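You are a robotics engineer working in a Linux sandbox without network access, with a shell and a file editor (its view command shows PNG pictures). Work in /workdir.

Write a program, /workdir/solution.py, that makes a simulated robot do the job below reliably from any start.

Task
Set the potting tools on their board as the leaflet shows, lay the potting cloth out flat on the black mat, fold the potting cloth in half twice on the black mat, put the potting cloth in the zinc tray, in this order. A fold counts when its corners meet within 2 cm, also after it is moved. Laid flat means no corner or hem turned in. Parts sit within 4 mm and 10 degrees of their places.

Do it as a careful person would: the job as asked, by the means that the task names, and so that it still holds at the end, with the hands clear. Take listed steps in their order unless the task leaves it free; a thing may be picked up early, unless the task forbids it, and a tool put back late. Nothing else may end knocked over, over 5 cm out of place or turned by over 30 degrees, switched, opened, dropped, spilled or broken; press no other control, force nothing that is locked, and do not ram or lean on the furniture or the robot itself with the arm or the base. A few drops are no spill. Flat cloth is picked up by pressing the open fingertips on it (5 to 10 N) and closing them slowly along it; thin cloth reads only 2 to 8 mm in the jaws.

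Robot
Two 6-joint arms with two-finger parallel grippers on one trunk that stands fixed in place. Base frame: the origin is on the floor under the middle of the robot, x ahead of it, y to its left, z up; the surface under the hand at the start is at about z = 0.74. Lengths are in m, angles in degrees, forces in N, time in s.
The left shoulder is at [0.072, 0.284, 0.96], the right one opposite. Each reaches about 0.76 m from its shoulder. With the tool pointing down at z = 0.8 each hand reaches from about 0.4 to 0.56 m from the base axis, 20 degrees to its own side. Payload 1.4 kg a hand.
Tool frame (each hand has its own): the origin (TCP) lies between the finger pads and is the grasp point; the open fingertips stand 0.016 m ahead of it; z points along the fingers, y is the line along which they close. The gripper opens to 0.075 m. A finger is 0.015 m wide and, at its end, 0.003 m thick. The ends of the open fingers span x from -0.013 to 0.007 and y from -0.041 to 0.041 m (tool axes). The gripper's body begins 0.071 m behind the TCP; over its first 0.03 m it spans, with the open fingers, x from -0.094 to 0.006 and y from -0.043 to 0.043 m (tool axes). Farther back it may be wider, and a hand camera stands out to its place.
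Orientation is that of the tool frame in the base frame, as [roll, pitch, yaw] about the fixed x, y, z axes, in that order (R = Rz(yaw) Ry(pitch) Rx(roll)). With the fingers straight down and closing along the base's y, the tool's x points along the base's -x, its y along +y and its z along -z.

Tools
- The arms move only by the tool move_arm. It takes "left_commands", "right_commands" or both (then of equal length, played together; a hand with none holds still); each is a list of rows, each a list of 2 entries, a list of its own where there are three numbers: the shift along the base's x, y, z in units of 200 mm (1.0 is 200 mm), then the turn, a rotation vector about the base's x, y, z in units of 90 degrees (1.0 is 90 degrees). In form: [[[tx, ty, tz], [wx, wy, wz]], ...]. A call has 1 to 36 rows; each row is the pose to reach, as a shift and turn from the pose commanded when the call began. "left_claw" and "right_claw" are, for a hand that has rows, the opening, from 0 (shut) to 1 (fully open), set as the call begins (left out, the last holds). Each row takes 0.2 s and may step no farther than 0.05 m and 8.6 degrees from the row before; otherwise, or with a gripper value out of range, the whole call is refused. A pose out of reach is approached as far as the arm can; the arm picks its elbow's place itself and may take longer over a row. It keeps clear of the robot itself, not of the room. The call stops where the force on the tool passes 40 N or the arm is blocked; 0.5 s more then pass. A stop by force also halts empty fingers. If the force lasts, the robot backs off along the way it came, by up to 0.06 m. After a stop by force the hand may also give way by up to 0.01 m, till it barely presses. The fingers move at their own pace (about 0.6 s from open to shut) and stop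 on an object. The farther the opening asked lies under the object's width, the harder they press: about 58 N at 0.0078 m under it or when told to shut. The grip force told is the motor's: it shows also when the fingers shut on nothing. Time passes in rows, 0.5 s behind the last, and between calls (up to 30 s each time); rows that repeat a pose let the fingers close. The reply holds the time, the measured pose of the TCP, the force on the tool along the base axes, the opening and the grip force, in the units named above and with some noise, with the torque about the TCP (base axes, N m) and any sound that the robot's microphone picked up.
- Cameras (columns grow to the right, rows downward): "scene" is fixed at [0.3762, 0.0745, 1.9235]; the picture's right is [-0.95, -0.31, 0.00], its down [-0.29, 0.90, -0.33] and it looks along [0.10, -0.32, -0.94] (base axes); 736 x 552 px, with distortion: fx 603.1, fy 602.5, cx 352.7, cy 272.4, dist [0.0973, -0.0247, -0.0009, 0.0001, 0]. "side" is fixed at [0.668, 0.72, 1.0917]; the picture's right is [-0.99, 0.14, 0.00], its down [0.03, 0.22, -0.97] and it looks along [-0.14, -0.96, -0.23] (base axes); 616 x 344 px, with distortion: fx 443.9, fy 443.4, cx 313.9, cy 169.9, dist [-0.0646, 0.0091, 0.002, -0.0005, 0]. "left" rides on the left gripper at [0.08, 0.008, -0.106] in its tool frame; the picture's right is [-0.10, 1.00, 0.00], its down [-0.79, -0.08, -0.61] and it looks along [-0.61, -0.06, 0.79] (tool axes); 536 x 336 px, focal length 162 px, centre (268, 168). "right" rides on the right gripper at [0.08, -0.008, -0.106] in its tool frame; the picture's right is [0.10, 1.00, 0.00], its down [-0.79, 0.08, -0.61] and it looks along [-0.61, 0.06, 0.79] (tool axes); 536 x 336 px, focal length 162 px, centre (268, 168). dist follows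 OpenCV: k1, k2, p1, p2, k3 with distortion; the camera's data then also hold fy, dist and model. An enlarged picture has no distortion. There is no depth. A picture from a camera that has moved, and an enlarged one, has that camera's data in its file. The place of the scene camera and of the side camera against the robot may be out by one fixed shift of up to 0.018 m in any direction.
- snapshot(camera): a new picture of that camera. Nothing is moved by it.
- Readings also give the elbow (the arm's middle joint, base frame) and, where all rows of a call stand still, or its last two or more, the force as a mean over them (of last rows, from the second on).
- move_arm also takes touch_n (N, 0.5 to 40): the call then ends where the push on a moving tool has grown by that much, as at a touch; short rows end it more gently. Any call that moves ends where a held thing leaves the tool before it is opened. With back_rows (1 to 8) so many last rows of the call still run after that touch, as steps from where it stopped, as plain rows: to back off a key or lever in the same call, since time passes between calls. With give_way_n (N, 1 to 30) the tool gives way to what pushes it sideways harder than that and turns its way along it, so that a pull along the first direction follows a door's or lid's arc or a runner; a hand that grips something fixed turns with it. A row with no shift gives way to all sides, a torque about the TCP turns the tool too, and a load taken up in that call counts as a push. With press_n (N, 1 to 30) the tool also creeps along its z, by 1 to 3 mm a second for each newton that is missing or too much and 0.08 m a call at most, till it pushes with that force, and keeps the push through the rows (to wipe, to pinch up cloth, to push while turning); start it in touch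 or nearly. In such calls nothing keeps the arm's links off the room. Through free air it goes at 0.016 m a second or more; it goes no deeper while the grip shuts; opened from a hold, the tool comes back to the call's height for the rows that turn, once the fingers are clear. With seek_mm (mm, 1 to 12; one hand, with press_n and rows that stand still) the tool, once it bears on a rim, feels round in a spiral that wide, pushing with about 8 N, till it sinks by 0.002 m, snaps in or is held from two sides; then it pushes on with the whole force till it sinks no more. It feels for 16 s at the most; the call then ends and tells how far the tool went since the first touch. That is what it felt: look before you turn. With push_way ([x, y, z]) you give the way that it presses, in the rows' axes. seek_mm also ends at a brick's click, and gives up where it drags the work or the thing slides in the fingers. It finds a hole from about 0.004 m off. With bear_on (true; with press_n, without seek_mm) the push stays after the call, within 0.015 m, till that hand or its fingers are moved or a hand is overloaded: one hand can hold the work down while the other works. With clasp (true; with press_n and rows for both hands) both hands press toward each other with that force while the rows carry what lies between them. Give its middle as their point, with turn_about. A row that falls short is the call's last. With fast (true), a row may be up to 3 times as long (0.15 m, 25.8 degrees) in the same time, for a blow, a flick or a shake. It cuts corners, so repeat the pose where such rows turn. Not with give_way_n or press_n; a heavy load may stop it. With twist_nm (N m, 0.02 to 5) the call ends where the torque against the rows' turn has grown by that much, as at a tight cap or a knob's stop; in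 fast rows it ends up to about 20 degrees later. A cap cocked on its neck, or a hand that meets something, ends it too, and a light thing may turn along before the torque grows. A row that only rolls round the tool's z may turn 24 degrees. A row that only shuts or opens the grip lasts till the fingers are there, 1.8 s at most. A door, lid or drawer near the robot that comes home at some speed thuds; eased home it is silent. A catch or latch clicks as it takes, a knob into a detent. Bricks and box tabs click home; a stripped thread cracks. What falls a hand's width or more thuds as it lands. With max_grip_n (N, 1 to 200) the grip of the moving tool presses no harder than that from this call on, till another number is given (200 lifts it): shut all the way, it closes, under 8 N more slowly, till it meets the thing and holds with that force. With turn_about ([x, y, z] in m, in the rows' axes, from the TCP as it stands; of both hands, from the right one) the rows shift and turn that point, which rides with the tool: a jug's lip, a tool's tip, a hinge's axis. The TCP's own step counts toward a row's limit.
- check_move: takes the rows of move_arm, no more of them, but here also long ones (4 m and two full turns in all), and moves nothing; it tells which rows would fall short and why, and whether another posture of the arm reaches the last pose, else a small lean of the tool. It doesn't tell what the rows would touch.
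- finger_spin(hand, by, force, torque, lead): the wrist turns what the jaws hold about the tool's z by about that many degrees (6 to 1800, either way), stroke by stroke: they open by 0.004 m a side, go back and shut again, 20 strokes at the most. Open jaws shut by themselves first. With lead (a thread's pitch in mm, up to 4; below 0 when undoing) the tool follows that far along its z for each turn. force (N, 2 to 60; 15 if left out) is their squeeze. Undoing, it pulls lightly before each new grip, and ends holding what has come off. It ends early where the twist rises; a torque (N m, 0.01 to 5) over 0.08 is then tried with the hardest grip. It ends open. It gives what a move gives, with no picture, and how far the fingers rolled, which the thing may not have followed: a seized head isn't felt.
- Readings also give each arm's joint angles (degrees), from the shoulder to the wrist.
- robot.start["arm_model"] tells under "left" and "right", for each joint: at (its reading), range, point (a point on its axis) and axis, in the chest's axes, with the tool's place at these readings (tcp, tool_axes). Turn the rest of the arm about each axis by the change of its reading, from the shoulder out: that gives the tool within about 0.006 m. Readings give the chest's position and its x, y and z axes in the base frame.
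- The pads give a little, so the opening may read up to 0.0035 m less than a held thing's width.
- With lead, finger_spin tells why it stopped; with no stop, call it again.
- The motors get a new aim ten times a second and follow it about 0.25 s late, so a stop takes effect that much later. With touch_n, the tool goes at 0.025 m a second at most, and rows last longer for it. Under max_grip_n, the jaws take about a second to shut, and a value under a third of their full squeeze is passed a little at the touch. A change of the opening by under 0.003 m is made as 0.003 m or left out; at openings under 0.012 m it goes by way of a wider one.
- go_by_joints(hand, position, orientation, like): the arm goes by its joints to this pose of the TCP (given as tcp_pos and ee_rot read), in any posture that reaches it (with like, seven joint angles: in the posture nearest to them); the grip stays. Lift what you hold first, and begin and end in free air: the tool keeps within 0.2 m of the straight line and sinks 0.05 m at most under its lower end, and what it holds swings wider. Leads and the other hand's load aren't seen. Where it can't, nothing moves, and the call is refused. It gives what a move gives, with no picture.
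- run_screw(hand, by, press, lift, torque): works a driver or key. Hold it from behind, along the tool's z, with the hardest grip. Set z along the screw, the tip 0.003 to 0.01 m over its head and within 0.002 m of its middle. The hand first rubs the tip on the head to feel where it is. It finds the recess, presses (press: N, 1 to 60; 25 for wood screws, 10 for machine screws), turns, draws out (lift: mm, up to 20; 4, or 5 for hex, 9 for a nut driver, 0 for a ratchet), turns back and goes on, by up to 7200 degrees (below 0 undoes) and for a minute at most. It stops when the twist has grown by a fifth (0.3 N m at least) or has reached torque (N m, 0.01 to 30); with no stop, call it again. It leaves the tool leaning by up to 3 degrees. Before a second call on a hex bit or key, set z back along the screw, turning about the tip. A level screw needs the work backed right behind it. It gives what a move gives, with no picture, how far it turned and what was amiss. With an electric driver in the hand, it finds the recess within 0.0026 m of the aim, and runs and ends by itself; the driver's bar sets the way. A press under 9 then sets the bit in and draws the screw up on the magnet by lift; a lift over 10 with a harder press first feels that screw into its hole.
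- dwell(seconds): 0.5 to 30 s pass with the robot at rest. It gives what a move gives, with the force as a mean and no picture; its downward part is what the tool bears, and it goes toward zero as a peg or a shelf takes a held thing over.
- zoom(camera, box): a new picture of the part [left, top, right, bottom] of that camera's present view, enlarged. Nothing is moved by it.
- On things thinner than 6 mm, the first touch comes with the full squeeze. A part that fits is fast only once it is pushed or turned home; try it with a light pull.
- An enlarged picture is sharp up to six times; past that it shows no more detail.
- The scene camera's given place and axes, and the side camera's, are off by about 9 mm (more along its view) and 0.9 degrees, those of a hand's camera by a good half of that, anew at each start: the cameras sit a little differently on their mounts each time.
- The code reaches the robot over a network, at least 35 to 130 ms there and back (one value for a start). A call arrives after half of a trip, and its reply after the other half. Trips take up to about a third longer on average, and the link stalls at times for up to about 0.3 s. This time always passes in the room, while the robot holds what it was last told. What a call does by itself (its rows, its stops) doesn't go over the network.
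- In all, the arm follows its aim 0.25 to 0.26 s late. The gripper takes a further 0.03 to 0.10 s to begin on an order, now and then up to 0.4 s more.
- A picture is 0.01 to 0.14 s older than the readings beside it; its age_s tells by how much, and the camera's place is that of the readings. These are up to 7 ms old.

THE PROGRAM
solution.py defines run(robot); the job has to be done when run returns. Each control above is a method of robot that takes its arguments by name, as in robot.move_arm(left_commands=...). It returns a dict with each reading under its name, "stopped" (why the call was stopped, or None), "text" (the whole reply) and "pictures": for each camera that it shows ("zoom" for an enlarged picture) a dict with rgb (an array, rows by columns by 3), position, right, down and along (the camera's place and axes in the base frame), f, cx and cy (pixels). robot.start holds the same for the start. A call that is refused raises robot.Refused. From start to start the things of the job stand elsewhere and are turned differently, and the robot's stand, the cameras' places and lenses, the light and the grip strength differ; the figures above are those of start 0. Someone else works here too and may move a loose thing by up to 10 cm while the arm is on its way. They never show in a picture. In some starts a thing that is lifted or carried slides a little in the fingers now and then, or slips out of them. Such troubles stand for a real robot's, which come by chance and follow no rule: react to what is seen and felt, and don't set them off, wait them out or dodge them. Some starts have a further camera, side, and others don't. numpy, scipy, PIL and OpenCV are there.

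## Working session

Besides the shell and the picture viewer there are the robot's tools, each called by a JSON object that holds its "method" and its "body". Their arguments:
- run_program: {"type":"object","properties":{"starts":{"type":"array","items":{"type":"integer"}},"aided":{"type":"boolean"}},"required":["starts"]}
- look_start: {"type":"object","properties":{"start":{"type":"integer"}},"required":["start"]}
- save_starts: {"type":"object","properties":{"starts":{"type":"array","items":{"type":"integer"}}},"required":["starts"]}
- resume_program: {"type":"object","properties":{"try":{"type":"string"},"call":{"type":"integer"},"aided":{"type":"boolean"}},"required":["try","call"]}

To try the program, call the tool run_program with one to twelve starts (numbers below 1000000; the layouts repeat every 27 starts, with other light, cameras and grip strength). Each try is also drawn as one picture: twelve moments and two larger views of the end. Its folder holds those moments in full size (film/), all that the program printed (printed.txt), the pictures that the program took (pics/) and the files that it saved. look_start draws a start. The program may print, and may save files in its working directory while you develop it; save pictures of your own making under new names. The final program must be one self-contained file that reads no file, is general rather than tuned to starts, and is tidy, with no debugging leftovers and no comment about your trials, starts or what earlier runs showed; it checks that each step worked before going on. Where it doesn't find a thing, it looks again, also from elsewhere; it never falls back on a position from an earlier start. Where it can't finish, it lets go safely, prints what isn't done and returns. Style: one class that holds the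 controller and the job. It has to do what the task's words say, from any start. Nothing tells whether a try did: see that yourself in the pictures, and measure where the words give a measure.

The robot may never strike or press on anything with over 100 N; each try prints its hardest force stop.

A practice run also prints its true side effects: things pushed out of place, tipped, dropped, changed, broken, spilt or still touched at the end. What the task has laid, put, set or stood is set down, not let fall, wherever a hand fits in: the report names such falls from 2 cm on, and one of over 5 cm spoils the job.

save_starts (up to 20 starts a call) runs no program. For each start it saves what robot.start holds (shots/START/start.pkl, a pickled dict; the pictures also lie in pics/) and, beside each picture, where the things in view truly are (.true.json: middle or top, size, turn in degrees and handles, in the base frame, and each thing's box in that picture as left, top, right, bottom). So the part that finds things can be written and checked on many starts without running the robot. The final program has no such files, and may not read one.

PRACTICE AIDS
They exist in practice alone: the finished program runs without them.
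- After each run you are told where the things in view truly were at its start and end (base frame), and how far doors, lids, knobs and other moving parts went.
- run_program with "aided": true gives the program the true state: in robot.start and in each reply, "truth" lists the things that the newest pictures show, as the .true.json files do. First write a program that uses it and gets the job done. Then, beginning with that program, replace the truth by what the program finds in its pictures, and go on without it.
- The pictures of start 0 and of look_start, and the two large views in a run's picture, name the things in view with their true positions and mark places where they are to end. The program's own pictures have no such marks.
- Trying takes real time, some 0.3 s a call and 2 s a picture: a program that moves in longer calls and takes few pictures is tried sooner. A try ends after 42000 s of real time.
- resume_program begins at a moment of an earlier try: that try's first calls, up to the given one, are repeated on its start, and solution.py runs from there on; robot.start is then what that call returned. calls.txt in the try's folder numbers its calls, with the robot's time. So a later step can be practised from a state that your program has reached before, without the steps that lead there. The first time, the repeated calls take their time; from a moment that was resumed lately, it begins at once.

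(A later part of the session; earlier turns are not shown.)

```bash
cd /workdir && sed -n 1,175p src/f_items.py; cat t127.py
```

```text
# ---------------------------------------------------------------- the potting tools

def lathed(profile, sides=32):
    """Corner points of a body turned about z; the profile lists heights and radii in mm."""
    angles = (np.arange(sides) + 0.5) * 2 * math.pi / sides
    return np.array([[r * math.cos(a), r * math.sin(a), z] for z, r in profile for a in angles]) / 1000


def lying(points):
    return points[:, [2, 0, 1]]


def flat_head(outline, thick):
    """Corner points of a tool's head from half of its outline, in mm."""
    return np.array([[x, s * y, z * thick / 2] for x, y in outline for s in (1, -1) for z in (1, -1)]) / 1000


def wires(*lines):
    """Convex pieces of wire along polylines, in mm."""
    return [np.vstack([box_corners(p, 1.1) for p in ends]) / 1000 for line in lines for ends in zip(line, line[1:])]


def stands(T):
    return T[2, 2] > 0.5


def spout_turned(cam, T):
    """A bottle's pose turned half round if its spout shows better, as a dark line, on the other side."""
    def darkness(P):
        middle = project(cam, apply(P, np.linspace(SPOUT[:6].mean(0), SPOUT[6:].mean(0), 8)[3:] - BOTTLE_GRIP * UP))
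        across = unit((middle[-1] - middle[0])[::-1] * [1, -1]) * 0.001 * cam.f[0] / norm(P[:3, 3] - cam.T[:3, 3])
        tones = np.log(sample(cam.image, middle + np.arange(-6, 7)[:, None, None] * across).mean(2) + 8)
        line, sides = tones[4:9].min(0), np.minimum(tones[:3].max(0), tones[-3:].max(0))
        return (np.clip(sides - line, 0, 0.8) - 0.5 * line).mean()

    return max(T, slid(T, [0, 0, math.pi]), key=darkness)


def head_turned(cam, T):
    """A tool's pose turned end for end if its shaft shows at the other end of the handle."""
    def streaks(P):
        strip = apply(P, box_grid((0.051, 0), (0.008, 0.012), 0.001)).reshape(17, -1, 3)
        return np.abs(np.diff(np.log(sample(cam.image, project(cam, strip)).mean((0, 2)) + 8))).sum()

    return max(T, slid(T, [0, 0, math.pi]), key=streaks)


def kit_item(name, seat, parts, **traits):
    """A thing made of convex (colour, points) parts; the first is the one by which it is found."""
    item = NS(name=name, seat=pose(p=seat), parts=[NS(colour=c, points=p) for c, p in parts], solids=[], **traits)
    points = []
    for part in item.parts:
        low, high = part.points.min(0), part.points.max(0)
        half = (high - low) / 2
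        radius = half[:2].min() * item.upright
        item.solids.append(solid(pose(p=low + half), half - [radius, radius, 0], radius))
        lattice = np.array(list(itertools.product(*(np.linspace(a, b, math.ceil((b - a) / 0.02) + 1) for a, b in zip(low, high)))))
        points.append(lattice - np.maximum(distance_to(item.solids[-1], lattice), 0)[:, None]
                      * np.array([unit((p - low - half) * [1, 1, 0]) for p in lattice]))
    item.bulk = np.concatenate(points)
    return item


def upright(name, step, well, parts, grip_height, width, force, pointed=lambda cam, T: T):
    """A round thing; its frame lies on its axis, at the height where it is gripped."""
    grasps = [pose(R, 0.003 * R[:, 0]) for yaw in np.radians(np.arange(0, 360, 15))
              for R in (hand_axes(yaw, lean) for lean in np.radians([-26, -14, 0, 12, 24, 33, 41, 47, 52]))]
    raising = [pose(TOPPLED.T @ hand_axes(math.pi * (lean > 0), lean)) for lean in np.radians([-33, -29, -25, 34, 38, 42, 46])]
    turning = [pose(TOPPLED.T @ hand_axes(yaw, lean)) for yaw in (0, math.pi) for lean in np.radians([-24, -12, 0, 12, 24, 36])]
    parts = [(colour, points - grip_height * UP) for colour, points in parts]
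    return kit_item(name, [*well, grip_height - WELL_DEPTH], parts, step=step, upright=True, rest=grip_height, width=width, force=force,
                    opening=width + 0.014, sway=0.17, grasps=np.array(grasps), raising=np.array(raising), turning=np.array(turning),
                    tilts=np.eye(4)[None], pointed=pointed, other_holds=[])


def tool_hold(x, width, depth):
    """How a lying tool is gripped this far from the middle of its handle, with the fingertips so deep under its axis."""
    grasps = [pose(R, [x, 0, abs(R[2, 0]) * 0.006 - depth] - R @ FINGERTIP) for yaw in (0, math.pi)
              for R in (hand_axes(yaw, lean) for lean in np.radians(np.arange(-24, 41, 8)))]
    return {"grasps": np.array(grasps), "width": width, "opening": 1.15 * width + 0.0083, "depth": depth}


def hand_tool(name, step, head, blade, eighths=(0, 1, -1, 2), head_colour="grey+black", neck=0.004):
    """A tool with an eight-sided handle; its frame lies in the middle of that, with x toward its head.

    Its blade shows by which of these eighths of a turn it lies rolled over. Its other holds serve where something lies against it."""
    tag = name.split()[0]
    others = [tool_hold(-0.026, 0.018, 0.004), tool_hold(0.03, 0.018, 0.004), tool_hold(0.05, neck, 0.0065)]
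    parts = [("pale" if tag == "white" else tag, lying(lathed([(-39, 7), (-36, 9.74), (36, 9.74), (39, 7)], 8)))]
    parts += [(head_colour, head[0])] + [(None, points) for points in head[1:]]
    tilts = [pose(turn([a, 0, 0]), [0, -0.009 * a, 0.011 * abs(a)]) for a in np.radians([0, -7, 7, -13, 13, -18, 18])]
    return kit_item(name, [SLOT_X, TAGS[tag] + 0.001, 0.009 - SLOT_DEPTH], parts, step=step, upright=False, rest=0.009, force=25,
                    sway=0.42, tilts=np.array(tilts), pointed=head_turned, other_holds=others, **tool_hold(0.008, 0.018, 0.004),
                    blade=NS(parts=[NS(colour=head_colour, points=points) for points in blade]), eighths=eighths)


def shaft(end):
    return lying(lathed([(41, 1.9), (end, 1.9)], 8))


WELL_DEPTH, SLOT_DEPTH = 0.012, 0.006
RIB, RIB_WIDTH = np.array([SLOT_X - 0.024, -0.009, -0.004]), 0.02
BOTTLE_GRIP = 0.061
TOPPLED, NEARLY_RAISED = turn([0, math.pi / 2, 0]), pose(turn([0, 0.19, 0]), 0.003 * UP)
BRISTLES = flat_head([(62, 8), (99, 11), (102, 0)], 5)
SPOUT = np.vstack([lying(lathed([(1, 2)], 6)) + [0, 0, 0.1145], lying(lathed([(19, 1.8)], 6)) + [0, 0, 0.1235]])
# The number after each name is its step on the leaflet.
KIT = [
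    upright("air blower", 2, (0.041, 0.136), [
        ("orange", lathed([(13, 17), (18, 20.3), (23, 22.5), (30, 24.2), (39, 24.6), (48, 24.0), (55, 21.5), (73, 7.3)])),
        ("black", lathed([(0, 17.5), (13, 17.5)])), ("black", lathed([(73, 7.3), (82, 3)], 12)),
        ("black", lathed([(82, 3), (111, 1.7)], 8))], 0.046, 0.049, 10),
    upright("squeeze bottle", 2, (-0.043, 0.136), [
        ("grey", lathed([(0, 19.5), (2.5, 21), (64, 21), (80, 11)])), ("black", lathed([(80, 11), (91, 11), (97, 3)], 16)),
        ("black", lathed([(97, 2), (112, 2)], 6)), ("black", SPOUT)], BOTTLE_GRIP, 0.042, 10, spout_turned),
    upright("twine spool", 3, (0.041, 0.066), [
        ("tan", lathed([(45, 19), (50, 19)])), ("tan", lathed([(5, 17.7), (45, 17.7)])), ("tan", lathed([(0, 19), (5, 19)]))],
        0.036, 0.036, 16),
    upright("powder tub", 3, (-0.043, 0.066), [
        ("green", lathed([(36.3, 25), (46, 25), (47, 24)])), ("green+grey", lathed([(0, 23), (2, 23.8), (36.3, 24.2)]))],
        0.036, 0.05, 14),
    hand_tool("white fork", 4, [shaft(72), flat_head([(72, 7), (107, 7)], 2)], [flat_head([(71, 2), (76, 7), (106, 6.3)], 2)]),
    hand_tool("purple dibber", 4, [shaft(90), shaft(103)], [], (0,)),
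    hand_tool("blue brush", 5, [BRISTLES, flat_head([(39, 8), (62, 8)], 6)], [BRISTLES], head_colour="wood+tan", neck=0.016),
    hand_tool("yellow rake", 5, [shaft(74), flat_head([(74, 13), (104, 13)], 18) + [0, 0, 0.003]],
              wires(*([(76, 0, 0), (87, y, 0), (100, y, 0), (104, y, 10)] for y in (-10, 0, 10))), (0, 1, -1, 2, -2, 3, -3, 4)),
    hand_tool("red spade", 5, [shaft(59), flat_head([(60, 11), (106, 11)], 3)], [flat_head([(61, 11), (93, 11), (107, 2.5)], 2)]),
]


def convex_outline(cam, T, part):
    """The part's corner points that make its outline in this camera, in order, and their pixels."""
    pixels = project(cam, apply(T, part.points)).astype(np.float32)
    hull = cv2.convexHull(pixels, returnPoints=False)[:, 0]
    return part.points[hull], pixels[hull]


def silhouette(cam, T, item, step=0.0025):
    """The stretches of an item's coloured parts' outlines that its other parts leave in view."""
    eye = apply(inverse(T), cam.T[:3, 3])
    outlines = [convex_outline(cam, T, part) for part in item.parts]
    edges = []
    for part, (corners, _) in zip(item.parts, outlines):
        if part.colour is None:
            continue
        sides = np.roll(corners, -1, 0) - corners
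        lengths = np.linalg.norm(np.cross(sides, unit(corners[0] - eye)), axis=1) + 1e-9
        at = np.arange(step / 2, lengths.sum(), step)
        k = np.searchsorted(lengths.cumsum(), at)
        points = corners[k] + sides[k] * (1 - (lengths.cumsum()[k] - at) / lengths[k])[:, None]
        tangents, normals = sides[k] / np.linalg.norm(sides[k], axis=1)[:, None], np.cross(sides[k], points - eye)
        normals /= (np.linalg.norm(normals, axis=1) * np.sign(((points - part.points.mean(0)) * normals).sum(1)))[:, None]
        beside, shown = project(cam, apply(T, points + 0.0008 * normals)), np.ones(len(points), bool)
        for other, (_, hull) in zip(item.parts, outlines):
            in_front = norm(other.points.mean(0) - eye) < norm(part.points.mean(0) - eye)
            if other is not part and (in_front or (other.colour or "-")[:5] == part.colour[:5]):
                shown &= [cv2.pointPolygonTest(hull, tuple(u), False) < 0 for u in beside.tolist()]
        edges.append(edge(points[shown], normals[shown], part.colour, tangents=tangents[shown]))
    return [e for e in edges if len(e.points)]


def outline_scores(cam, edges, poses, depth):
    """How well an outline shows at each of the poses, judged at this depth on either side of it."""
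    total, weight = np.zeros(len(poses)), 1e-9
    for e in edges:
        image, rarity = likeness(cam, e.inside), np.exp(4 * (e.normals @ e.normals.T - 1)).sum(1) ** -0.8
        rarity *= math.sqrt(len(rarity)) / rarity.sum() * (1 if e is edges[0] else 0.6)
        weight += rarity.sum()
        for i in range(0, len(poses), 8000):
            inner, outer = (project(cam, placed(poses[i:i + 8000], e.points + s * depth * e.normals)) for s in (-1, 1))
            total[i:i + 8000] += stands_out(*(sample(m, side) for m in (image, cam.image) for side in (inner, outer))) @ rarity
    return total / weight

exec(open('t115.py').read().split('\nif __name__')[0])
j,t=setup(0);j.board=flat_pose(.583,.048,BOARD_Z,math.radians(-30));it=KIT[1];j.poses[KIT[0].name]=j.board@KIT[0].seat
ground(j);m=j.plan_move(it);print(m and dev_move(m))
fs=sorted(glob.glob('runs/087_start81/pics/*_scene.png'))
def pic(f):
    c=load(f);return cover(develop(c,colour_gain(load(fs[0]).rgb)),j.robot_mask(c,'scene'))
j.picture=lambda *a:pic(fs[1]);keep=j.mat,j.board,j.tray;j.survey();M=keep[0]@inverse(j.mat);print(j.mat[:3,3],keep[0][:3,3])
c=pic(fs[5]);c.T=shifted(j.scene_pose,(keep[0]-j.mat)[:3,3]);j.mat,j.board,j.tray=keep;heap=j.heap;j.look_at_cloth=lambda:None;j.map_ground(c);j.heap=heap
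m=j.plan_move(it);print(m and dev_move(m))
im=c.rgb.copy();G=box_grid(j.mat[:2,3],(.6,.6),.01,MAT_Z);dots(im,project(c,G[j.ground.room.ravel()>0]));dots(im,project(c,G[j.ground.room.ravel()>.035]),(255,0,0));save('tmp/m.png',cv2.resize(im,None,fx=1.5,fy=1.5))
for u in ([440,270],[420,220],[330,290],[290,220]): print(c.tones[u[1],u[0]])
```

```bash
cd /workdir && cp -r src tmp/src_c26 && cat > e27.py <<'EOF'
from ed import *
sub('src/k_items.py','''        bare = np.maximum(sample(likeness(cam, "mat"), pixels) * on_mat, sample(likeness(cam, "table"), pixels)) > 0.4
        bare = ndimage.binary_closing(bare) & ((self.floor_under(grid) < MAT_Z) & (apply(inverse(self.table_frame()), grid)[:, 0] < 0.27)).reshape(121, 121)
        self.ground = NS(origin=grid[0, :2], room=ndimage.distance_transform_edt(bare) * 0.01)
''','''        bare = np.maximum(sample(likeness(cam, "mat+zinc"), pixels) * on_mat, sample(likeness(cam, "table"), pixels)) > 0.4
        free = [distance_to(s, grid + 0.008 * UP) > 0.004 for parts in self.item_solids().values() for s in parts]
        free += [self.floor_under(grid) < MAT_Z, apply(inverse(self.table_frame()), grid)[:, 0] < 0.27]
        bare = ndimage.binary_closing(bare) & np.all(free, 0).reshape(121, 121)
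        self.ground = NS(origin=grid[0, :2], room=ndimage.distance_transform_edt(bare) * 0.01)
''')
sub('src/k_items.py','(0.007 if item.name in self.seated else 0.003)','(0.01 if item.name in self.seated else 0.003)')
sub('src/k_items.py','item.seat)[:3, 3]) < 0.007 for item in KIT)','item.seat)[:3, 3]) < 0.01 for item in KIT)')
EOF
python e27.py && python t127.py; sed -n 40,56p src/b_vision.py; cat t124.py; sed -n 1,60p t115.py
```

```text
right relay cost 3.5 lean 12 h 0.840 to [ 0.38 -0.13]
[ 0.3691 -0.2931  0.742 ] [ 0.379 -0.308  0.742]
right relay cost 3.4 lean 12 h 0.840 to [ 0.38 -0.13]
[-0.0025  0.0629  4.9762]
[0.0203 0.0793 4.9078]
[0.0047 0.0534 4.5104]
[-0.0143  0.0435  4.4833]
    cam.tones = np.dstack([logs[..., 0] - logs[..., 1], logs[..., 2] - logs[..., 1], logs[..., 1]])
    cam.maps = {}
    return cam


def likeness(cam, colour):
    """How much each pixel has this colour (0 to 1); several colours may be joined by '+'."""
    if colour not in cam.maps:
        if "+" in colour:
            cam.maps[colour] = np.max([likeness(cam, c) for c in colour.split("+")], 0)
        else:
            *ranges, soft = COLOURS[colour]
            inside = [np.minimum(cam.tones[..., i] - low, high - cam.tones[..., i]) / s
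                      for i, ((low, high), s) in enumerate(zip(ranges, (soft, soft, 0.25)))]
            cam.maps[colour] = np.clip(np.min(inside, 0) + 0.5, 0, 1).astype(np.float32)
    return cam.maps[colour]

exec(open('t115.py').read().split('\nif __name__')[0])
def run(j,it):
    s=''
    for k in range(6):
        ground(j);held,m=j.choose_hold(it,2+2*min(k,1))
        if m is None: return s+'NONE'
        s+='%s%.0f%s%s '%(m.hand[0].upper() if m.final else m.hand[0],m.cost,'' if stands(m.target) else 't','' if held is it else '@%.0f'%(apply(m.grasp,FINGERTIP)[0]*1e3))
        j.poses[it.name]=flat_pose(*m.target[:3,3],heading(m.target[:,0])) if stands(m.target) else m.target
        if m.final: return s
    return s+'LOOP'
mode=sys.argv[1]
for i in eval(sys.argv[2]):
    rng=np.random.default_rng(i);j=jittered(i,1);base=dict(j.poses);out=[];t0=time.time()
    for rep in range(3):
        j.poses=dict(base)
        if mode=='top':
            it=KIT[rng.integers(0,3)];ground(j);tip=pose(TOPPLED,(it.width/2-it.rest)*UP);S,g=j.relay_places(it,tip)
            S=S[[min(norm((P[:3,3]-SHOULDER[h])[:2]) for h in HANDS)>.2 for P in S]]
            j.poses[it.name]=S[rng.integers(len(S))]@tip
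        else:
            for x in KIT[:4]: j.poses[x.name]=j.board@x.seat
            a,b=rng.choice(5,2,replace=False);it,o=KIT[4+a],KIT[4+b]
            for x in KIT[4:]:
                if x is not it and x is not o: j.poses[x.name]=j.board@x.seat
            j.poses[it.name]=j.poses[o.name]@flat_pose(rng.uniform(-.03,.03),rng.choice([-.019,.019]),0,rng.choice([0,0,math.pi]))
        out.append(it.name[:2]+':'+run(j,it))
    print(i,' | '.join(out),'%.0fs'%(time.time()-t0),flush=True)
# faithful planning-only run of the items stage, with a jittered layout
exec(open('t29.py').read().split("if __name__")[0]);VERB=False
def ground(j):
    grid=box_grid(j.mat[:2,3],(.6,.6),.01,MAT_Z);F=apply(inverse(j.table_frame()),grid)
    bare=(j.floor_under(grid)<MAT_Z)&(F[:,0]>-.235)&(F[:,0]<.27)&(distance_to(j.heap[0],grid)>0)&(distance_to(solid(pose(p=PLATFORM[0]),PLATFORM[1]+[0,0,.2]),grid)>0)
    for parts in j.item_solids().values():
        for s in parts: bare&=distance_to(solid(s.T,s.half+[0,0,.2],s.radius),grid)>0
    j.ground=NS(origin=grid[0,:2],room=ndimage.distance_transform_edt(bare.reshape(121,121))*.01)
def jittered(i,seed):
    j,t=setup(i);rng=np.random.default_rng(seed)
    M=pose(p=np.r_[rng.normal(0,.007,2),0]*(seed>0));j.mat,j.board,j.tray=M@j.mat,M@j.board,M@j.tray;j.poses={k:M@P for k,P in j.poses.items()}
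    j.homes={'board':j.board,'tray':j.tray};j.note=''
    def shove(p):
        k=np.argmax(np.abs(unit(p.by)@j.board[:3,:2])/BOARD_HALF);n=j.board[:3,k];by=p.by
        if seed: by=(n*(n@by)+rng.uniform(0,1)*(by-n*(n@by)))*(1-rng.uniform(-.002,.008)/norm(by))
        j.board=shifted(j.board,by);j.note+='[%s] '%np.round(by[:2]@j.table_frame()[:2,:2]*1e3)
    def pull(p): j.board=shifted(j.board,p.by);j.note+='pull '
    j.shove,j.pull=shove,pull;j.clear_board();return j
def items(j):
    tries={it.name:0 for it in KIT};out=[]
    while True:
        waiting=[it for it in KIT if it.name not in j.seated and tries[it.name]<2]
        if not waiting: return out
        it=min(waiting,key=lambda it:(it.step,tries[it.name]));tries[it.name]+=1;s=it.name[0:2]+':';ground(j)
        for k in range(4):
            m=j.plan_move(it,relay_cost=2+2*k)
            if m is None: s+='NONE';break
            s+='%s%.0f '%(m.hand[0].upper() if m.final else m.hand[0],m.cost);j.poses[it.name]=flat_pose(*m.target[:3,3],heading(m.target[:,0]))
            if m.final: j.seated.add(it.name);j.poses[it.name]=j.board@it.seat;break
        out.append(s.strip())
if __name__=='__main__':
  for i in eval(sys.argv[1]):
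    for seed in eval(sys.argv[2]):
        t0=time.time();j=jittered(i,seed);out=items(j)
        print(i,seed,j.note,'intr %.0f'%(j.intrusion(j.board,BOARD_HALF)*1e3),'OK' if len(j.seated)==9 else 'FAIL',' '.join(out),'%.0fs'%(time.time()-t0),flush=True)
```

View /workdir/tmp/m.png

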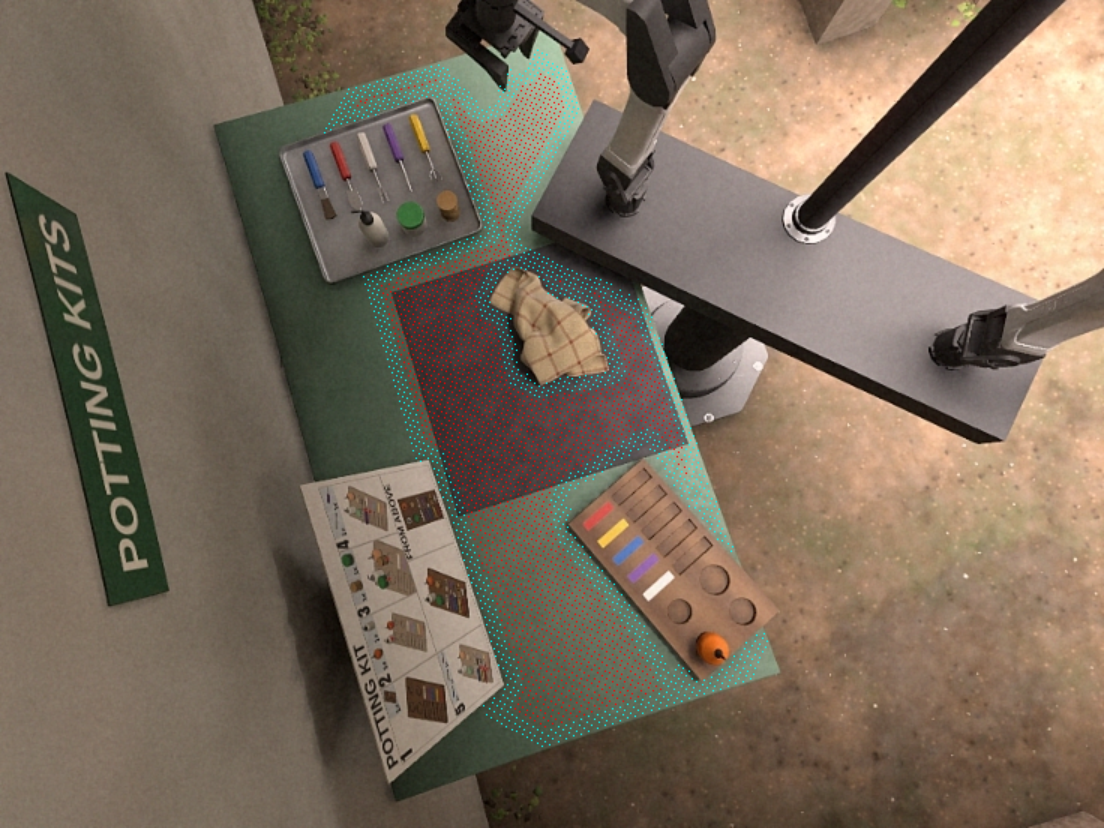

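```bash
cd /workdir && cat > e27.py <<'EOF'
from ed import *
sub('src/f_items.py','''    Its blade shows by which of these eighths of a turn it lies rolled over. Its other holds serve where something lies against it."""
    tag = name.split()[0]
    others = [tool_hold(-0.026, 0.018, 0.004), tool_hold(0.03, 0.018, 0.004), tool_hold(0.05, neck, 0.0065)]
''','''    Its blade shows by which of these eighths of a turn it lies rolled over. Its other holds serve where something lies
    against it, or where a hand only reaches it askew, so that the closing fingers have to turn it."""
    tag = name.split()[0]
    others = [tool_hold(-0.026, 0.018, 0.004), tool_hold(0.03, 0.018, 0.004), tool_hold(0.05, neck, 0.0065)]
    others += [{**tool_hold(0.0, 0.018, 0.004), "opening": gap, "tilts": np.array([pose(turn(a * UP)) for a in (-skew, skew)])}
               for skew, gap in ((0.5, 0.046), (0.95, 0.07))]
''')
sub('src/k_items.py','''        tipped, onward = S @ righting, item.grasps
        gives = {h: self.best_tilts(h, item, seat, onward, 90) for h in HANDS}
''','''        usual = next(other for other in KIT if other.name == item.name)
        tipped, onward = S @ righting, usual.grasps
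        gives = {h: self.best_tilts(h, usual, seat, onward, 90) for h in HANDS}
''')
sub('src/k_items.py','takes.items() if stands(P) and not roll else ()','takes.items() if stands(P) and not roll and item is usual else ()')
sub('src/k_items.py','self.access_cost(second, item, S[order], onward[k[order]]))','self.access_cost(second, usual, S[order], onward[k[order]]))')
EOF
python e27.py && cat > t129.py <<'EOF'
exec(open('t124.py').read().split('\nmode=')[0])
j=jittered(25,0);base=dict(j.poses)
it=KIT[7]
for xy in ((.694,.213),(.72,.2),(.66,0.05)):
  for a in (60,75,90,105):
    j.poses={x.name:j.board@x.seat for x in KIT}
    j.poses[it.name]=flat_pose(*xy,float(j.floor_under(np.r_[xy,.75]))+it.rest,math.radians(a))
    print(xy,a,run(j,it),flush=True)
EOF
python t129.py; python t124.py touch "[1,4,8,17,25]"
```

```text
(0.694, 0.213) 60 l8 L2 
(0.694, 0.213) 75 l7@0 L2 
(0.694, 0.213) 90 l7@0 L2 
(0.694, 0.213) 105 L6 
(0.72, 0.2) 60 NONE
(0.72, 0.2) 75 NONE
(0.72, 0.2) 90 NONE
(0.72, 0.2) 105 NONE
(0.66, 0.05) 60 NONE
(0.66, 0.05) 75 NONE
(0.66, 0.05) 90 L7 
(0.66, 0.05) 105 L5 
1 pu:r6@30 L2  | pu:r6@50 L2  | pu:r7@50 L2  6s
4 bl:NONE | wh:r7@50 L2  | bl:NONE 2s
8 pu:r8@50 L3  | ye:r8@50 L3  | re:r8@50 L3  8s
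17 re:NONE | wh:r8@50 L2  | ye:r9@50 L1  4s
25 bl:r7@0 L2  | wh:r8@30 L3  | bl:r6@0 L2  6s
```

```bash
cd /workdir && sed -n 1,265p src/p_cloth.py
```

```text
    # ------------------------------------------------------------ handling the cloth

    def look_at_cloth(self, name="scene", near=None, half=0.36):
        """The cloth as a camera shows it round the mat or round a place, or None."""
        grid = lift_to(plan_points(self.mat[:2, 3] if near is None else near, half), MAT_Z + 0.002)
        cam = self.zoom_on(name, grid[::len(grid) - 1, ::len(grid) - 1].reshape(-1, 3))
        hidden = cam.covered.astype(np.uint8)
        paint_hull(hidden, cam, apply(self.board, box_corners([0, 0, -0.01], [*BOARD_HALF + 0.003, 0.011])))
        for part in [s for parts in self.item_solids().values() for s in parts]:
            paint_hull(hidden, cam, apply(part.T, box_corners([0, 0, 0], part.half + part.radius * np.array([1, 1, 0]))))
        pixels = project(cam, grid)
        tones, unknown = sample(cam.tones, pixels), (sample(hidden, pixels) > 0) | ~in_view(cam, pixels)
        unknown[[0, -1]] = unknown[:, [0, -1]] = True
        x, y, _ = np.moveaxis(apply(inverse(self.table_frame()), grid), 2, 0)
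        unknown |= (x < -MAT_HALF[0] - 0.012) | ((x > LEAFLET_FOOT[0]) & (y > LEAFLET_FOOT[1]))
        on_mat = (np.abs(apply(inverse(self.mat), grid)[..., :2]) < MAT_HALF).all(2)
        bare = on_mat & ~unknown & (tones[..., 0] - tones[..., 1] < 0.13)
        if bare.sum() > 2000:
            tones[..., :2] -= np.median(tones[bare], 0)[:2] - 0.02
        view = cloth_view(grid[0, 0, :2], tones, unknown, near)
        if view: view.rgb = sample(cam.rgb, pixels); view.tones = tones; view.unk = unknown  # DEV
        return view

    def pinch_options(self, hand, point, along, gap, play=0.2, moves=(), height=MAT_Z, tilt=(0, 0, 0)):
        """Tool poses that set both fingertips on the mat, closing about along a heading, and can go on by these moves; and their costs."""
        options = [(off, hand_axes(along + off + side, lean)) for off in np.unique([-play, 0, play])
                   for side in (-math.pi / 2, math.pi / 2) for lean in np.radians(np.arange(-28, 41, 4))]
        T = tip_poses(turn(tilt) @ np.array([R for _, R in options]), lift_to(point, height))
        slack, room = self.pose_quality(hand, T, gap, skip=("table", OTHER[hand]))
        for move in [pose(p=0.05 * UP), *moves]:
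            slack = np.minimum(slack, self.angles_for(hand, move @ T)[1])
        return T, (3 * np.abs([off for off, _ in options]) + 4 * (1 + T[:, 2, 2]) + 4 * np.maximum(0.25 - slack, 0)
                   + 60 * np.maximum(0.025 - room, 0) + 50 * ((slack < 0.03) | (room < 0.006)))

    def pinch_pair(self, points, along, gap, play=0.0):
        """Poses for both hands to pinch at their points side by side, and their cost."""
        (A, a), (B, b) = (self.pinch_options(h, points[h], along[h], gap, play) for h in HANDS)
        i, k = np.unravel_index(np.argsort(a[:, None] + b, axis=None)[:1300], (len(a), len(b)))
        cost = a[i] + b[k]
        if cost[0] < 50:
            cost += 2 * crowding(self.arms_apart({"left": A[i], "right": B[k]}, gap))
        return {"left": A[i[cost.argmin()]], "right": B[k[cost.argmin()]]}, float(cost.min())

    def work_jaws(self, hands, gap, rows=1, **options):
        """Sets the opening while the arms keep their aim."""
        call = {}
        for h in hands:
            call[h + "_commands"], call[h + "_claw"] = [[[0, 0, 0], [0, 0, 0]]] * rows, min(1.0, gap / FULL_GAP)
        self.reading = self.robot.move_arm(**call, **options)
        for h in hands:
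            self.aim_lost[h] = bool(self.aim_lost[h] or self.reading["stopped"] or "press_n" in options)

    def push(self, hands, force):
        """Options of a move that keep the fingertips pressed straight down."""
        return {"press_n": force, "push_way": unit(sum(unit(give(h, self.motor_angles(h))[1]) for h in hands)).tolist()}

    def touch_down(self, poses, gap, force, within=0.01):
        """Sets the open fingertips on the cloth, this near their places along the closing line, and presses; tells whether they got there."""
        aims = dict(poses)
        for _ in range(3):
            if self.follow({h: [shifted(T, z * UP) for z in (0.027, 0.02, 0.014)] for h, T in aims.items()}, 0.025):
                return False
            if max(self.settle(h, shifted(T, 0.014 * UP), 0.0015, 2) for h, T in aims.items()) > 0.015:
                return False
            self.follow({h: [shifted(T, 0.001 * UP)] for h, T in aims.items()}, 0.006, free=False, still=1)
            misses = {h: (self.tip(h) - apply(poses[h], FINGERTIP)) * [1, 1, 0] for h in aims}
            aims = {h: shifted(T, -0.7 * misses[h]) for h, T in aims.items() if abs(misses[h] @ T[:3, 1]) > within}
            if not aims:
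                break
            log('   again', {h: np.round(misses[h] * 1e3, 1) for h in aims})  # DEV
        self.press(poses, gap, force)
        return True

    def press(self, poses, gap, force):
        """Presses down the fingertips that stand at these poses."""
        self.trail = [{h: self.tip(h) for h in poses}]  # DEV
        angles = {h: self.angles_for(h, shifted(self.where(h), np.clip(T[2, 3] - 0.001 - self.where(h)[2, 3], -0.004, 0) * UP))[0] for h, T in poses.items()}
        self.play({h: [q + force * give(h, q)[0]] for h, q in angles.items()})
        self.work_jaws(poses, gap, 2, **self.push(poses, force))
        self.trail.append({h: self.tip(h) for h in poses})  # DEV

    def gather(self, hands):
        """Shuts the pressing fingers slowly along the cloth."""
        for grip in (6, 25):
            self.work_jaws(hands, 0, max_grip_n=grip, **self.push(hands, PINCH_FORCE))

    def pinch(self, poses, gap, lift=0.025, within=0.01):
        """Pinches the cloth up with one or both hands; tells whether they hold it."""
        if not self.touch_down(poses, gap, PINCH_FORCE, within):
            return False
        self.gather(poses)
        self.trail.append({h: self.tip(h) for h in poses})  # DEV
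        if lift:
            self.follow({h: [shifted(self.where(h), lift * UP)] for h in poses}, 0.015)
        for h, T in poses.items(): log('   pinch', h, 'lean', round(np.degrees(np.arccos(-T[2, 2]))), self.gap(h), np.round((np.array([t[h] for t in self.trail]) - apply(T, FINGERTIP)) * 1e3).astype(int).tolist())  # DEV
        return all(map(self.holds_cloth, poses))

    def stroke(self, hand, T, by, gap, swing=0.0):
        """Presses the fingertips on the cloth and draws it along the mat, turning it as well; they go on by what they still lack."""
        if self.travel(hand, shifted(T, 0.05 * UP), gap, still=0) or not self.touch_down({hand: T}, gap, 3):
            return
        axes, start, by = self.where(hand)[:3, :3], self.tip(hand), lift_to(by, 0.0)
        self.aim[hand], done, wanted = self.motor_angles(hand), np.zeros(4), np.r_[by - min(0.006, norm(by)) * unit(by), swing]
        for _ in range(3):
            count = math.ceil(max(norm((wanted - done)[:3]) / 0.01 + 0.4, abs(wanted[3] - done[3]) / 0.07))
            steps = np.linspace(done, wanted, count + 1)[1:]
            path = tip_poses(np.array([turn(angle * UP) @ axes for angle in steps[:, 3]]), start + steps[:, :3])
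            stopped, rest = self.play({hand: list(self.angles_for(hand, path)[0])}, **self.push([hand], 3)), start + by - self.tip(hand)
            self.trail.append({hand: self.tip(hand)})  # DEV
            if stopped or rest @ unit(by) < 0.007:
                break
            done, wanted = wanted, wanted + np.r_[0.9 * rest[:2], 0, 0]
        self.follow({hand: [shifted(self.where(hand), 0.05 * UP)]}, 0.02, still=0)
        log('   stroke', hand, np.round(by * 1e3), round(np.degrees(swing)), np.round((np.array([t[hand] for t in self.trail[1:]]) - apply(T, FINGERTIP)) * 1e3).astype(int).tolist())  # DEV

    def holds_cloth(self, hand):
        return 0.001 < self.gap(hand) < 0.03

    def cloth_shift(self, hand, view, point):
        """How far the cloth round a point lies from where a view showed it, as a hand's camera sees it; None if it is not that cloth."""
        near = self.look_at_cloth(hand, point, 0.06)
        if near is None:
            return None
        known = (near.unknown == 0).astype(np.float32)
        wider = plan_sample(view, view.red, plan_points(point, 0.082))
        scores = np.nan_to_num(cv2.matchTemplate(wider, near.red, cv2.TM_CCOEFF_NORMED, mask=known), posinf=0, neginf=0)
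        scores = cv2.resize(scores, None, fx=4, fy=4, interpolation=cv2.INTER_CUBIC)
        shift = 0.022 - ((np.array(cv2.minMaxLoc(scores)[3]) + 0.5) / 4 - 0.5) * PLAN_STEP
        log('   shift', hand, np.round(shift * 1e3, 1), '%.2f' % scores.max(), 'known %.2f' % known.mean()); dev_near(self, near, view, point)  # DEV
        return shift if scores.max() > 0.6 and np.abs(shift).max() < 0.021 else None

    def let_go(self, hands, gap=0.04):
        self.work_jaws(hands, gap)
        self.follow({h: [shifted(self.where(h), 0.07 * UP)] for h in hands}, 0.025, still=0)

    def stretch(self, longest):
        """Draws the hands apart until the cloth between them is taut; gives the length that it has between them."""
        poses = {h: self.where(h) for h in HANDS}
        span = self.tip("left") - self.tip("right")
        wanted = reached = norm(span)
        while wanted < longest and wanted - reached < 0.02 and all(map(self.holds_cloth, HANDS)):
            wanted += 0.03
            self.follow({h: [shifted(poses[h], SIDE[h] * unit(span) * (wanted - norm(span)) / 2)] for h in HANDS}, 0.02, free=False)
            reached = norm(self.tip("left") - self.tip("right"))
        log('   stretch %.3f -> %.3f %.3f' % (norm(span), wanted, reached), self.gap('left'), self.gap('right'))  # DEV
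        return reached - 0.6 * (wanted - reached)

    # ------------------------------------------------------------ laying the cloth down

    def ground_costs(self):
        """Maps of the places round the mat: how unfit each is for the cloth, and the room that a hand and a hem have there."""
        grid = box_grid(self.mat[:2, 3], (0.6, 0.6), 0.01, MAT_Z + 0.008)
        parts = self.furniture()
        tall = [s for group in self.item_solids().values() for s in group if s.half[2] > 0.015]

        def away(solids, z=0.0):
            return np.min([distance_to(s, grid + z * UP) for s in solids] + [np.ones(len(grid))], 0)

        def within(distance, margin):
            return np.clip(1 - distance / margin, 0, 1)

        off_mat, tray = distance_to(solid(self.mat, (*MAT_HALF, 0.1)), grid), [solid(self.tray, (*TRAY_HALF, TRAY_RIM))]
        platform = away([solid(pose(p=PLATFORM[0]), PLATFORM[1] + [0, 0, 0.1])])
        front = apply(inverse(self.table_frame()), grid)[:, 0] + MAT_HALF[0] + 0.012
        cost = (np.clip(off_mat / 0.015 + 0.5, 0, 1) + 8 * np.maximum(off_mat, 0) + 6 * within(away(tray), 0.015)
                + 15 * within(away(parts["board"]), 0.02) + 15 * within(away(tall), 0.06) + 6 * within(platform, 0.02)
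                + 6 * within(away(parts["leaflet"], 0.03), 0.02) + 4 * within(front, 0.01))
        room = np.min([away(tray + parts["board"]), away(tall) - 0.03, platform - 0.02, front + 0.01], 0)
        free = np.min([away(tray + parts["board"]), away(tall) - 0.03, away(parts["leaflet"], 0.03), front + 0.045], 0)
        return NS(origin=grid[0, :2], cost=cost.reshape(121, 121), room=room.reshape(121, 121), free=free.reshape(121, 121))

    def lay_options(self, hands, span, outline, drag, central=False):
        """Places to lay the cloth, best first. The hands end a span apart; outline(s) is the cloth's half width s behind them."""
        ground, (behind, widths) = self.ground_costs(), np.array(outline).T
        s = np.linspace(behind[0], behind[-1], 13)
        shape = np.array([(-b, w * k) for b, w in zip(s, np.interp(s, behind, widths)) for k in np.linspace(-1, 1, 13)])
        trail = shape[-13:] - [drag, 0]
        middles = box_grid(self.mat[:2, 3], (0.15, 0.15), 0.01)[:, :2]
        options = []
        for way in heading(self.mat[:, 0]) + np.radians(np.arange(0, 360, 10)):
            m = direction(way)
            axes, fronts = np.array([m, across(m)]), middles + m * behind[-1] / 2
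            aim = self.mat[:2, 3] + 0.015 * m if central else [self.mat[0, 3] - 0.02, 0.0]
            common = (map_value(ground, ground.cost, fronts[:, None] + shape @ axes).mean(1)
                      + 0.04 * map_value(ground, ground.cost, fronts[:, None] + trail @ axes).mean(1)
                      + 0.3 * np.abs(middles - aim).sum(1))
            for side in (1, -1) if len(hands) == 2 else (0,):
                if side * m[0] < -0.2:
                    continue
                cost, ends = common + abs(side) * (1 - side * m[0]) * (0.5 - 0.4 * side * m[0]), {}
                for h in hands:
                    ends[h] = fronts + side * SIDE[h] * across(m) * span / 2
                    last, first = (np.linalg.norm(p - SHOULDER[h][:2], axis=1) for p in (ends[h], ends[h] - m * behind[-1]))
                    cost = cost + (4 * np.maximum(last - 0.63, 0) + 20 * np.maximum(last - 0.68, 0) + 6 * np.maximum(0.2 - last, 0)
                                   + 3 * np.maximum(first - 0.63, 0) + 20 * np.maximum(first - 0.72, 0) + 6 * np.maximum(0.19 - first, 0)
                                   + 12 * np.maximum(0.03 - map_value(ground, ground.room, ends[h]), 0))
                k = cost.argmin()
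                options.append(NS(cost=float(cost[k]), way=m, side=side, ends={h: ends[h][k] for h in hands}))
        return sorted(options, key=lambda o: o.cost)

    def lay_down(self, options, length, grips):
        """Trails the hanging cloth of this length onto the mat at the first place that the arms can serve; gives that place."""
        starts, platform = {h: self.where(h) for h in grips}, solid(pose(p=PLATFORM[0]), PLATFORM[1] + [0, 0, 1])
        for option, drag in [(o, d) for o in options[:4] for d in (0.07, 0.035, 0.0)] + [(o, 0.0) for o in options[4:12]]:
            steps = [(-length - drag - 0.015, length + 0.035, 0, 0), (-length - drag + 0.125, length - 0.04, 0, 0), *LANDING]
            routes, axes, aside = {}, {}, across(option.way)
            for h, grip in grips.items():
                upright = turn(UP * (heading(-option.way) - grip.inward)) @ grip.pose[:3, :3]
                routes[h] = [lift_to(option.ends[h] + s * option.way + pull * option.side * SIDE[h] * aside, MAT_Z + z) for s, z, pull, _ in steps]
                axes[h] = [turn(-tilt * lift_to(aside, 0.0)) @ upright for *_, tilt in steps]
            if any(distance_to(platform, route[0]) < 0.025 for route in routes.values()):
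                continue
            plans, cost = self.plan_routes(starts, routes, axes)
            if cost < 50 and self.passable(plans):
                log('   lay', 'way %.0f' % np.degrees(heading(option.way)), 'cost %.2f %.1f' % (option.cost, cost), 'drag', drag, 'len %.2f' % length, list(option.ends.values()))  # DEV
                self.follow(plans, 0.03, free=False)
                return option
            if cost < 50: log('   impassable')  # DEV
        return None

    # ------------------------------------------------------------ spreading the cloth

    def reach_for(self, hand, spots):
        """How hard it is for a hand to pinch each spot, and where: one that is too far off has to be stroked nearer first."""
        count, ground = len(spots.hem), self.ground_costs()
        efforts = [self.pinch_options(hand, spots.points[k], heading(spots.along[k]), PINCH_GAP)[1].min() for k in np.arange(1, count + 1, 3) % count]
        efforts, handy = np.repeat(efforts, 3)[:count], ground.origin + 0.01 * np.argwhere((ground.room > 0.05) & (ground.cost < 2))
        handy = np.vstack([handy[np.linalg.norm(handy - SHOULDER[hand][:2], axis=1) < EASY_REACH], SHOULDER[hand][:2]])
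        excess, nearest = cKDTree(handy).query(spots.points)
        away = np.min([np.linalg.norm(spots.points - SHOULDER[h][:2], axis=1) for h in HANDS], 0)
        fetched = (efforts >= 50) & (excess > 0.01) & (excess < 0.16) & (away < 0.67)
        return np.where(fetched, 3 + 40 * excess, efforts), np.where(fetched[:, None], handy[nearest], spots.points)

    def choose_grips(self, view, trailing, rng, noise, both=True):
        """The two spots of the outline that are most worth holding, by their hands in the order to take them; or else one spot."""
        def grip(hand, k, T):
            return NS(spot=spots.points[k], point=places[hand][k], along=spots.along[k], hem=spots.hem[k], pose=T)

        spots, worth, places = edge_spots(view), {}, {}
        liking = ndimage.gaussian_filter1d(rng.normal(0, 5 * noise, len(spots.hem)), 7, mode="wrap")
        liking += np.clip(3 * (spots.points - view.middle) @ trailing, -0.25, 0.1)
        for hand in HANDS:
            efforts, places[hand] = self.reach_for(hand, spots)
            worth[hand] = spots.worth + liking - 0.15 * efforts
        span = places["left"][:, None] - places["right"]
        score = (worth["left"][:, None] + worth["right"] + hold_worth(spots)
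                 + np.interp(span[..., 1] / (np.linalg.norm(span, axis=2) + 1e-9), [-0.5, -0.3, 1.0], [-50, -0.6, 0]))
        best, near = NS(score=-1.5, grips=None), np.linalg.norm(spots.points[:, None] - spots.points, axis=2) < 0.025
        for _ in range(25 * both):
            i, k = np.unravel_index(score.argmax(), score.shape)
            if score[i, k] < best.score:
                break
            pair = {"left": i, "right": k}
            poses, cost = self.pinch_pair({h: places[h][pair[h]] for h in HANDS}, {h: heading(spots.along[pair[h]]) for h in HANDS}, PINCH_GAP, 0.2)
            approaches = {h: np.array([shifted(poses[h], max(SIDE[h] * z, 0) * UP) for z in (-0.14, -0.07, 0, 0.07, 0.14)]) for h in HANDS}
            cramped = crowding(self.arms_apart(approaches, PINCH_GAP))
            barred = {"right": cramped[:2].max(), "left": cramped[3:].max()}
            rating = score[i, k] - 0.3 * cramped[2] - 0.02 * min(barred.values()) - 0.005 * max(barred.values())
            if cost < 50 and rating > best.score:
                best = NS(score=rating, grips={h: grip(h, pair[h], poses[h])
                                               for h in sorted(HANDS, key=lambda h: -spots.hem[pair[h]] - 0.1 * barred[h])})
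                best.text = 'score %.2f worth %.1f %.1f hold %.1f len %.3f dir %d cost %.1f fetch %s' % (score[i, k], spots.worth[i], spots.worth[k], hold_worth(spots)[i, k], norm(spots.points[i] - spots.points[k]), np.degrees(heading(span[i, k])), cost, [int(1e3 * norm(g.point - g.spot)) for g in best.grips.values()])  # DEV
            score[np.ix_(near[i], near[k])] = -math.inf
        if best.grips:
```

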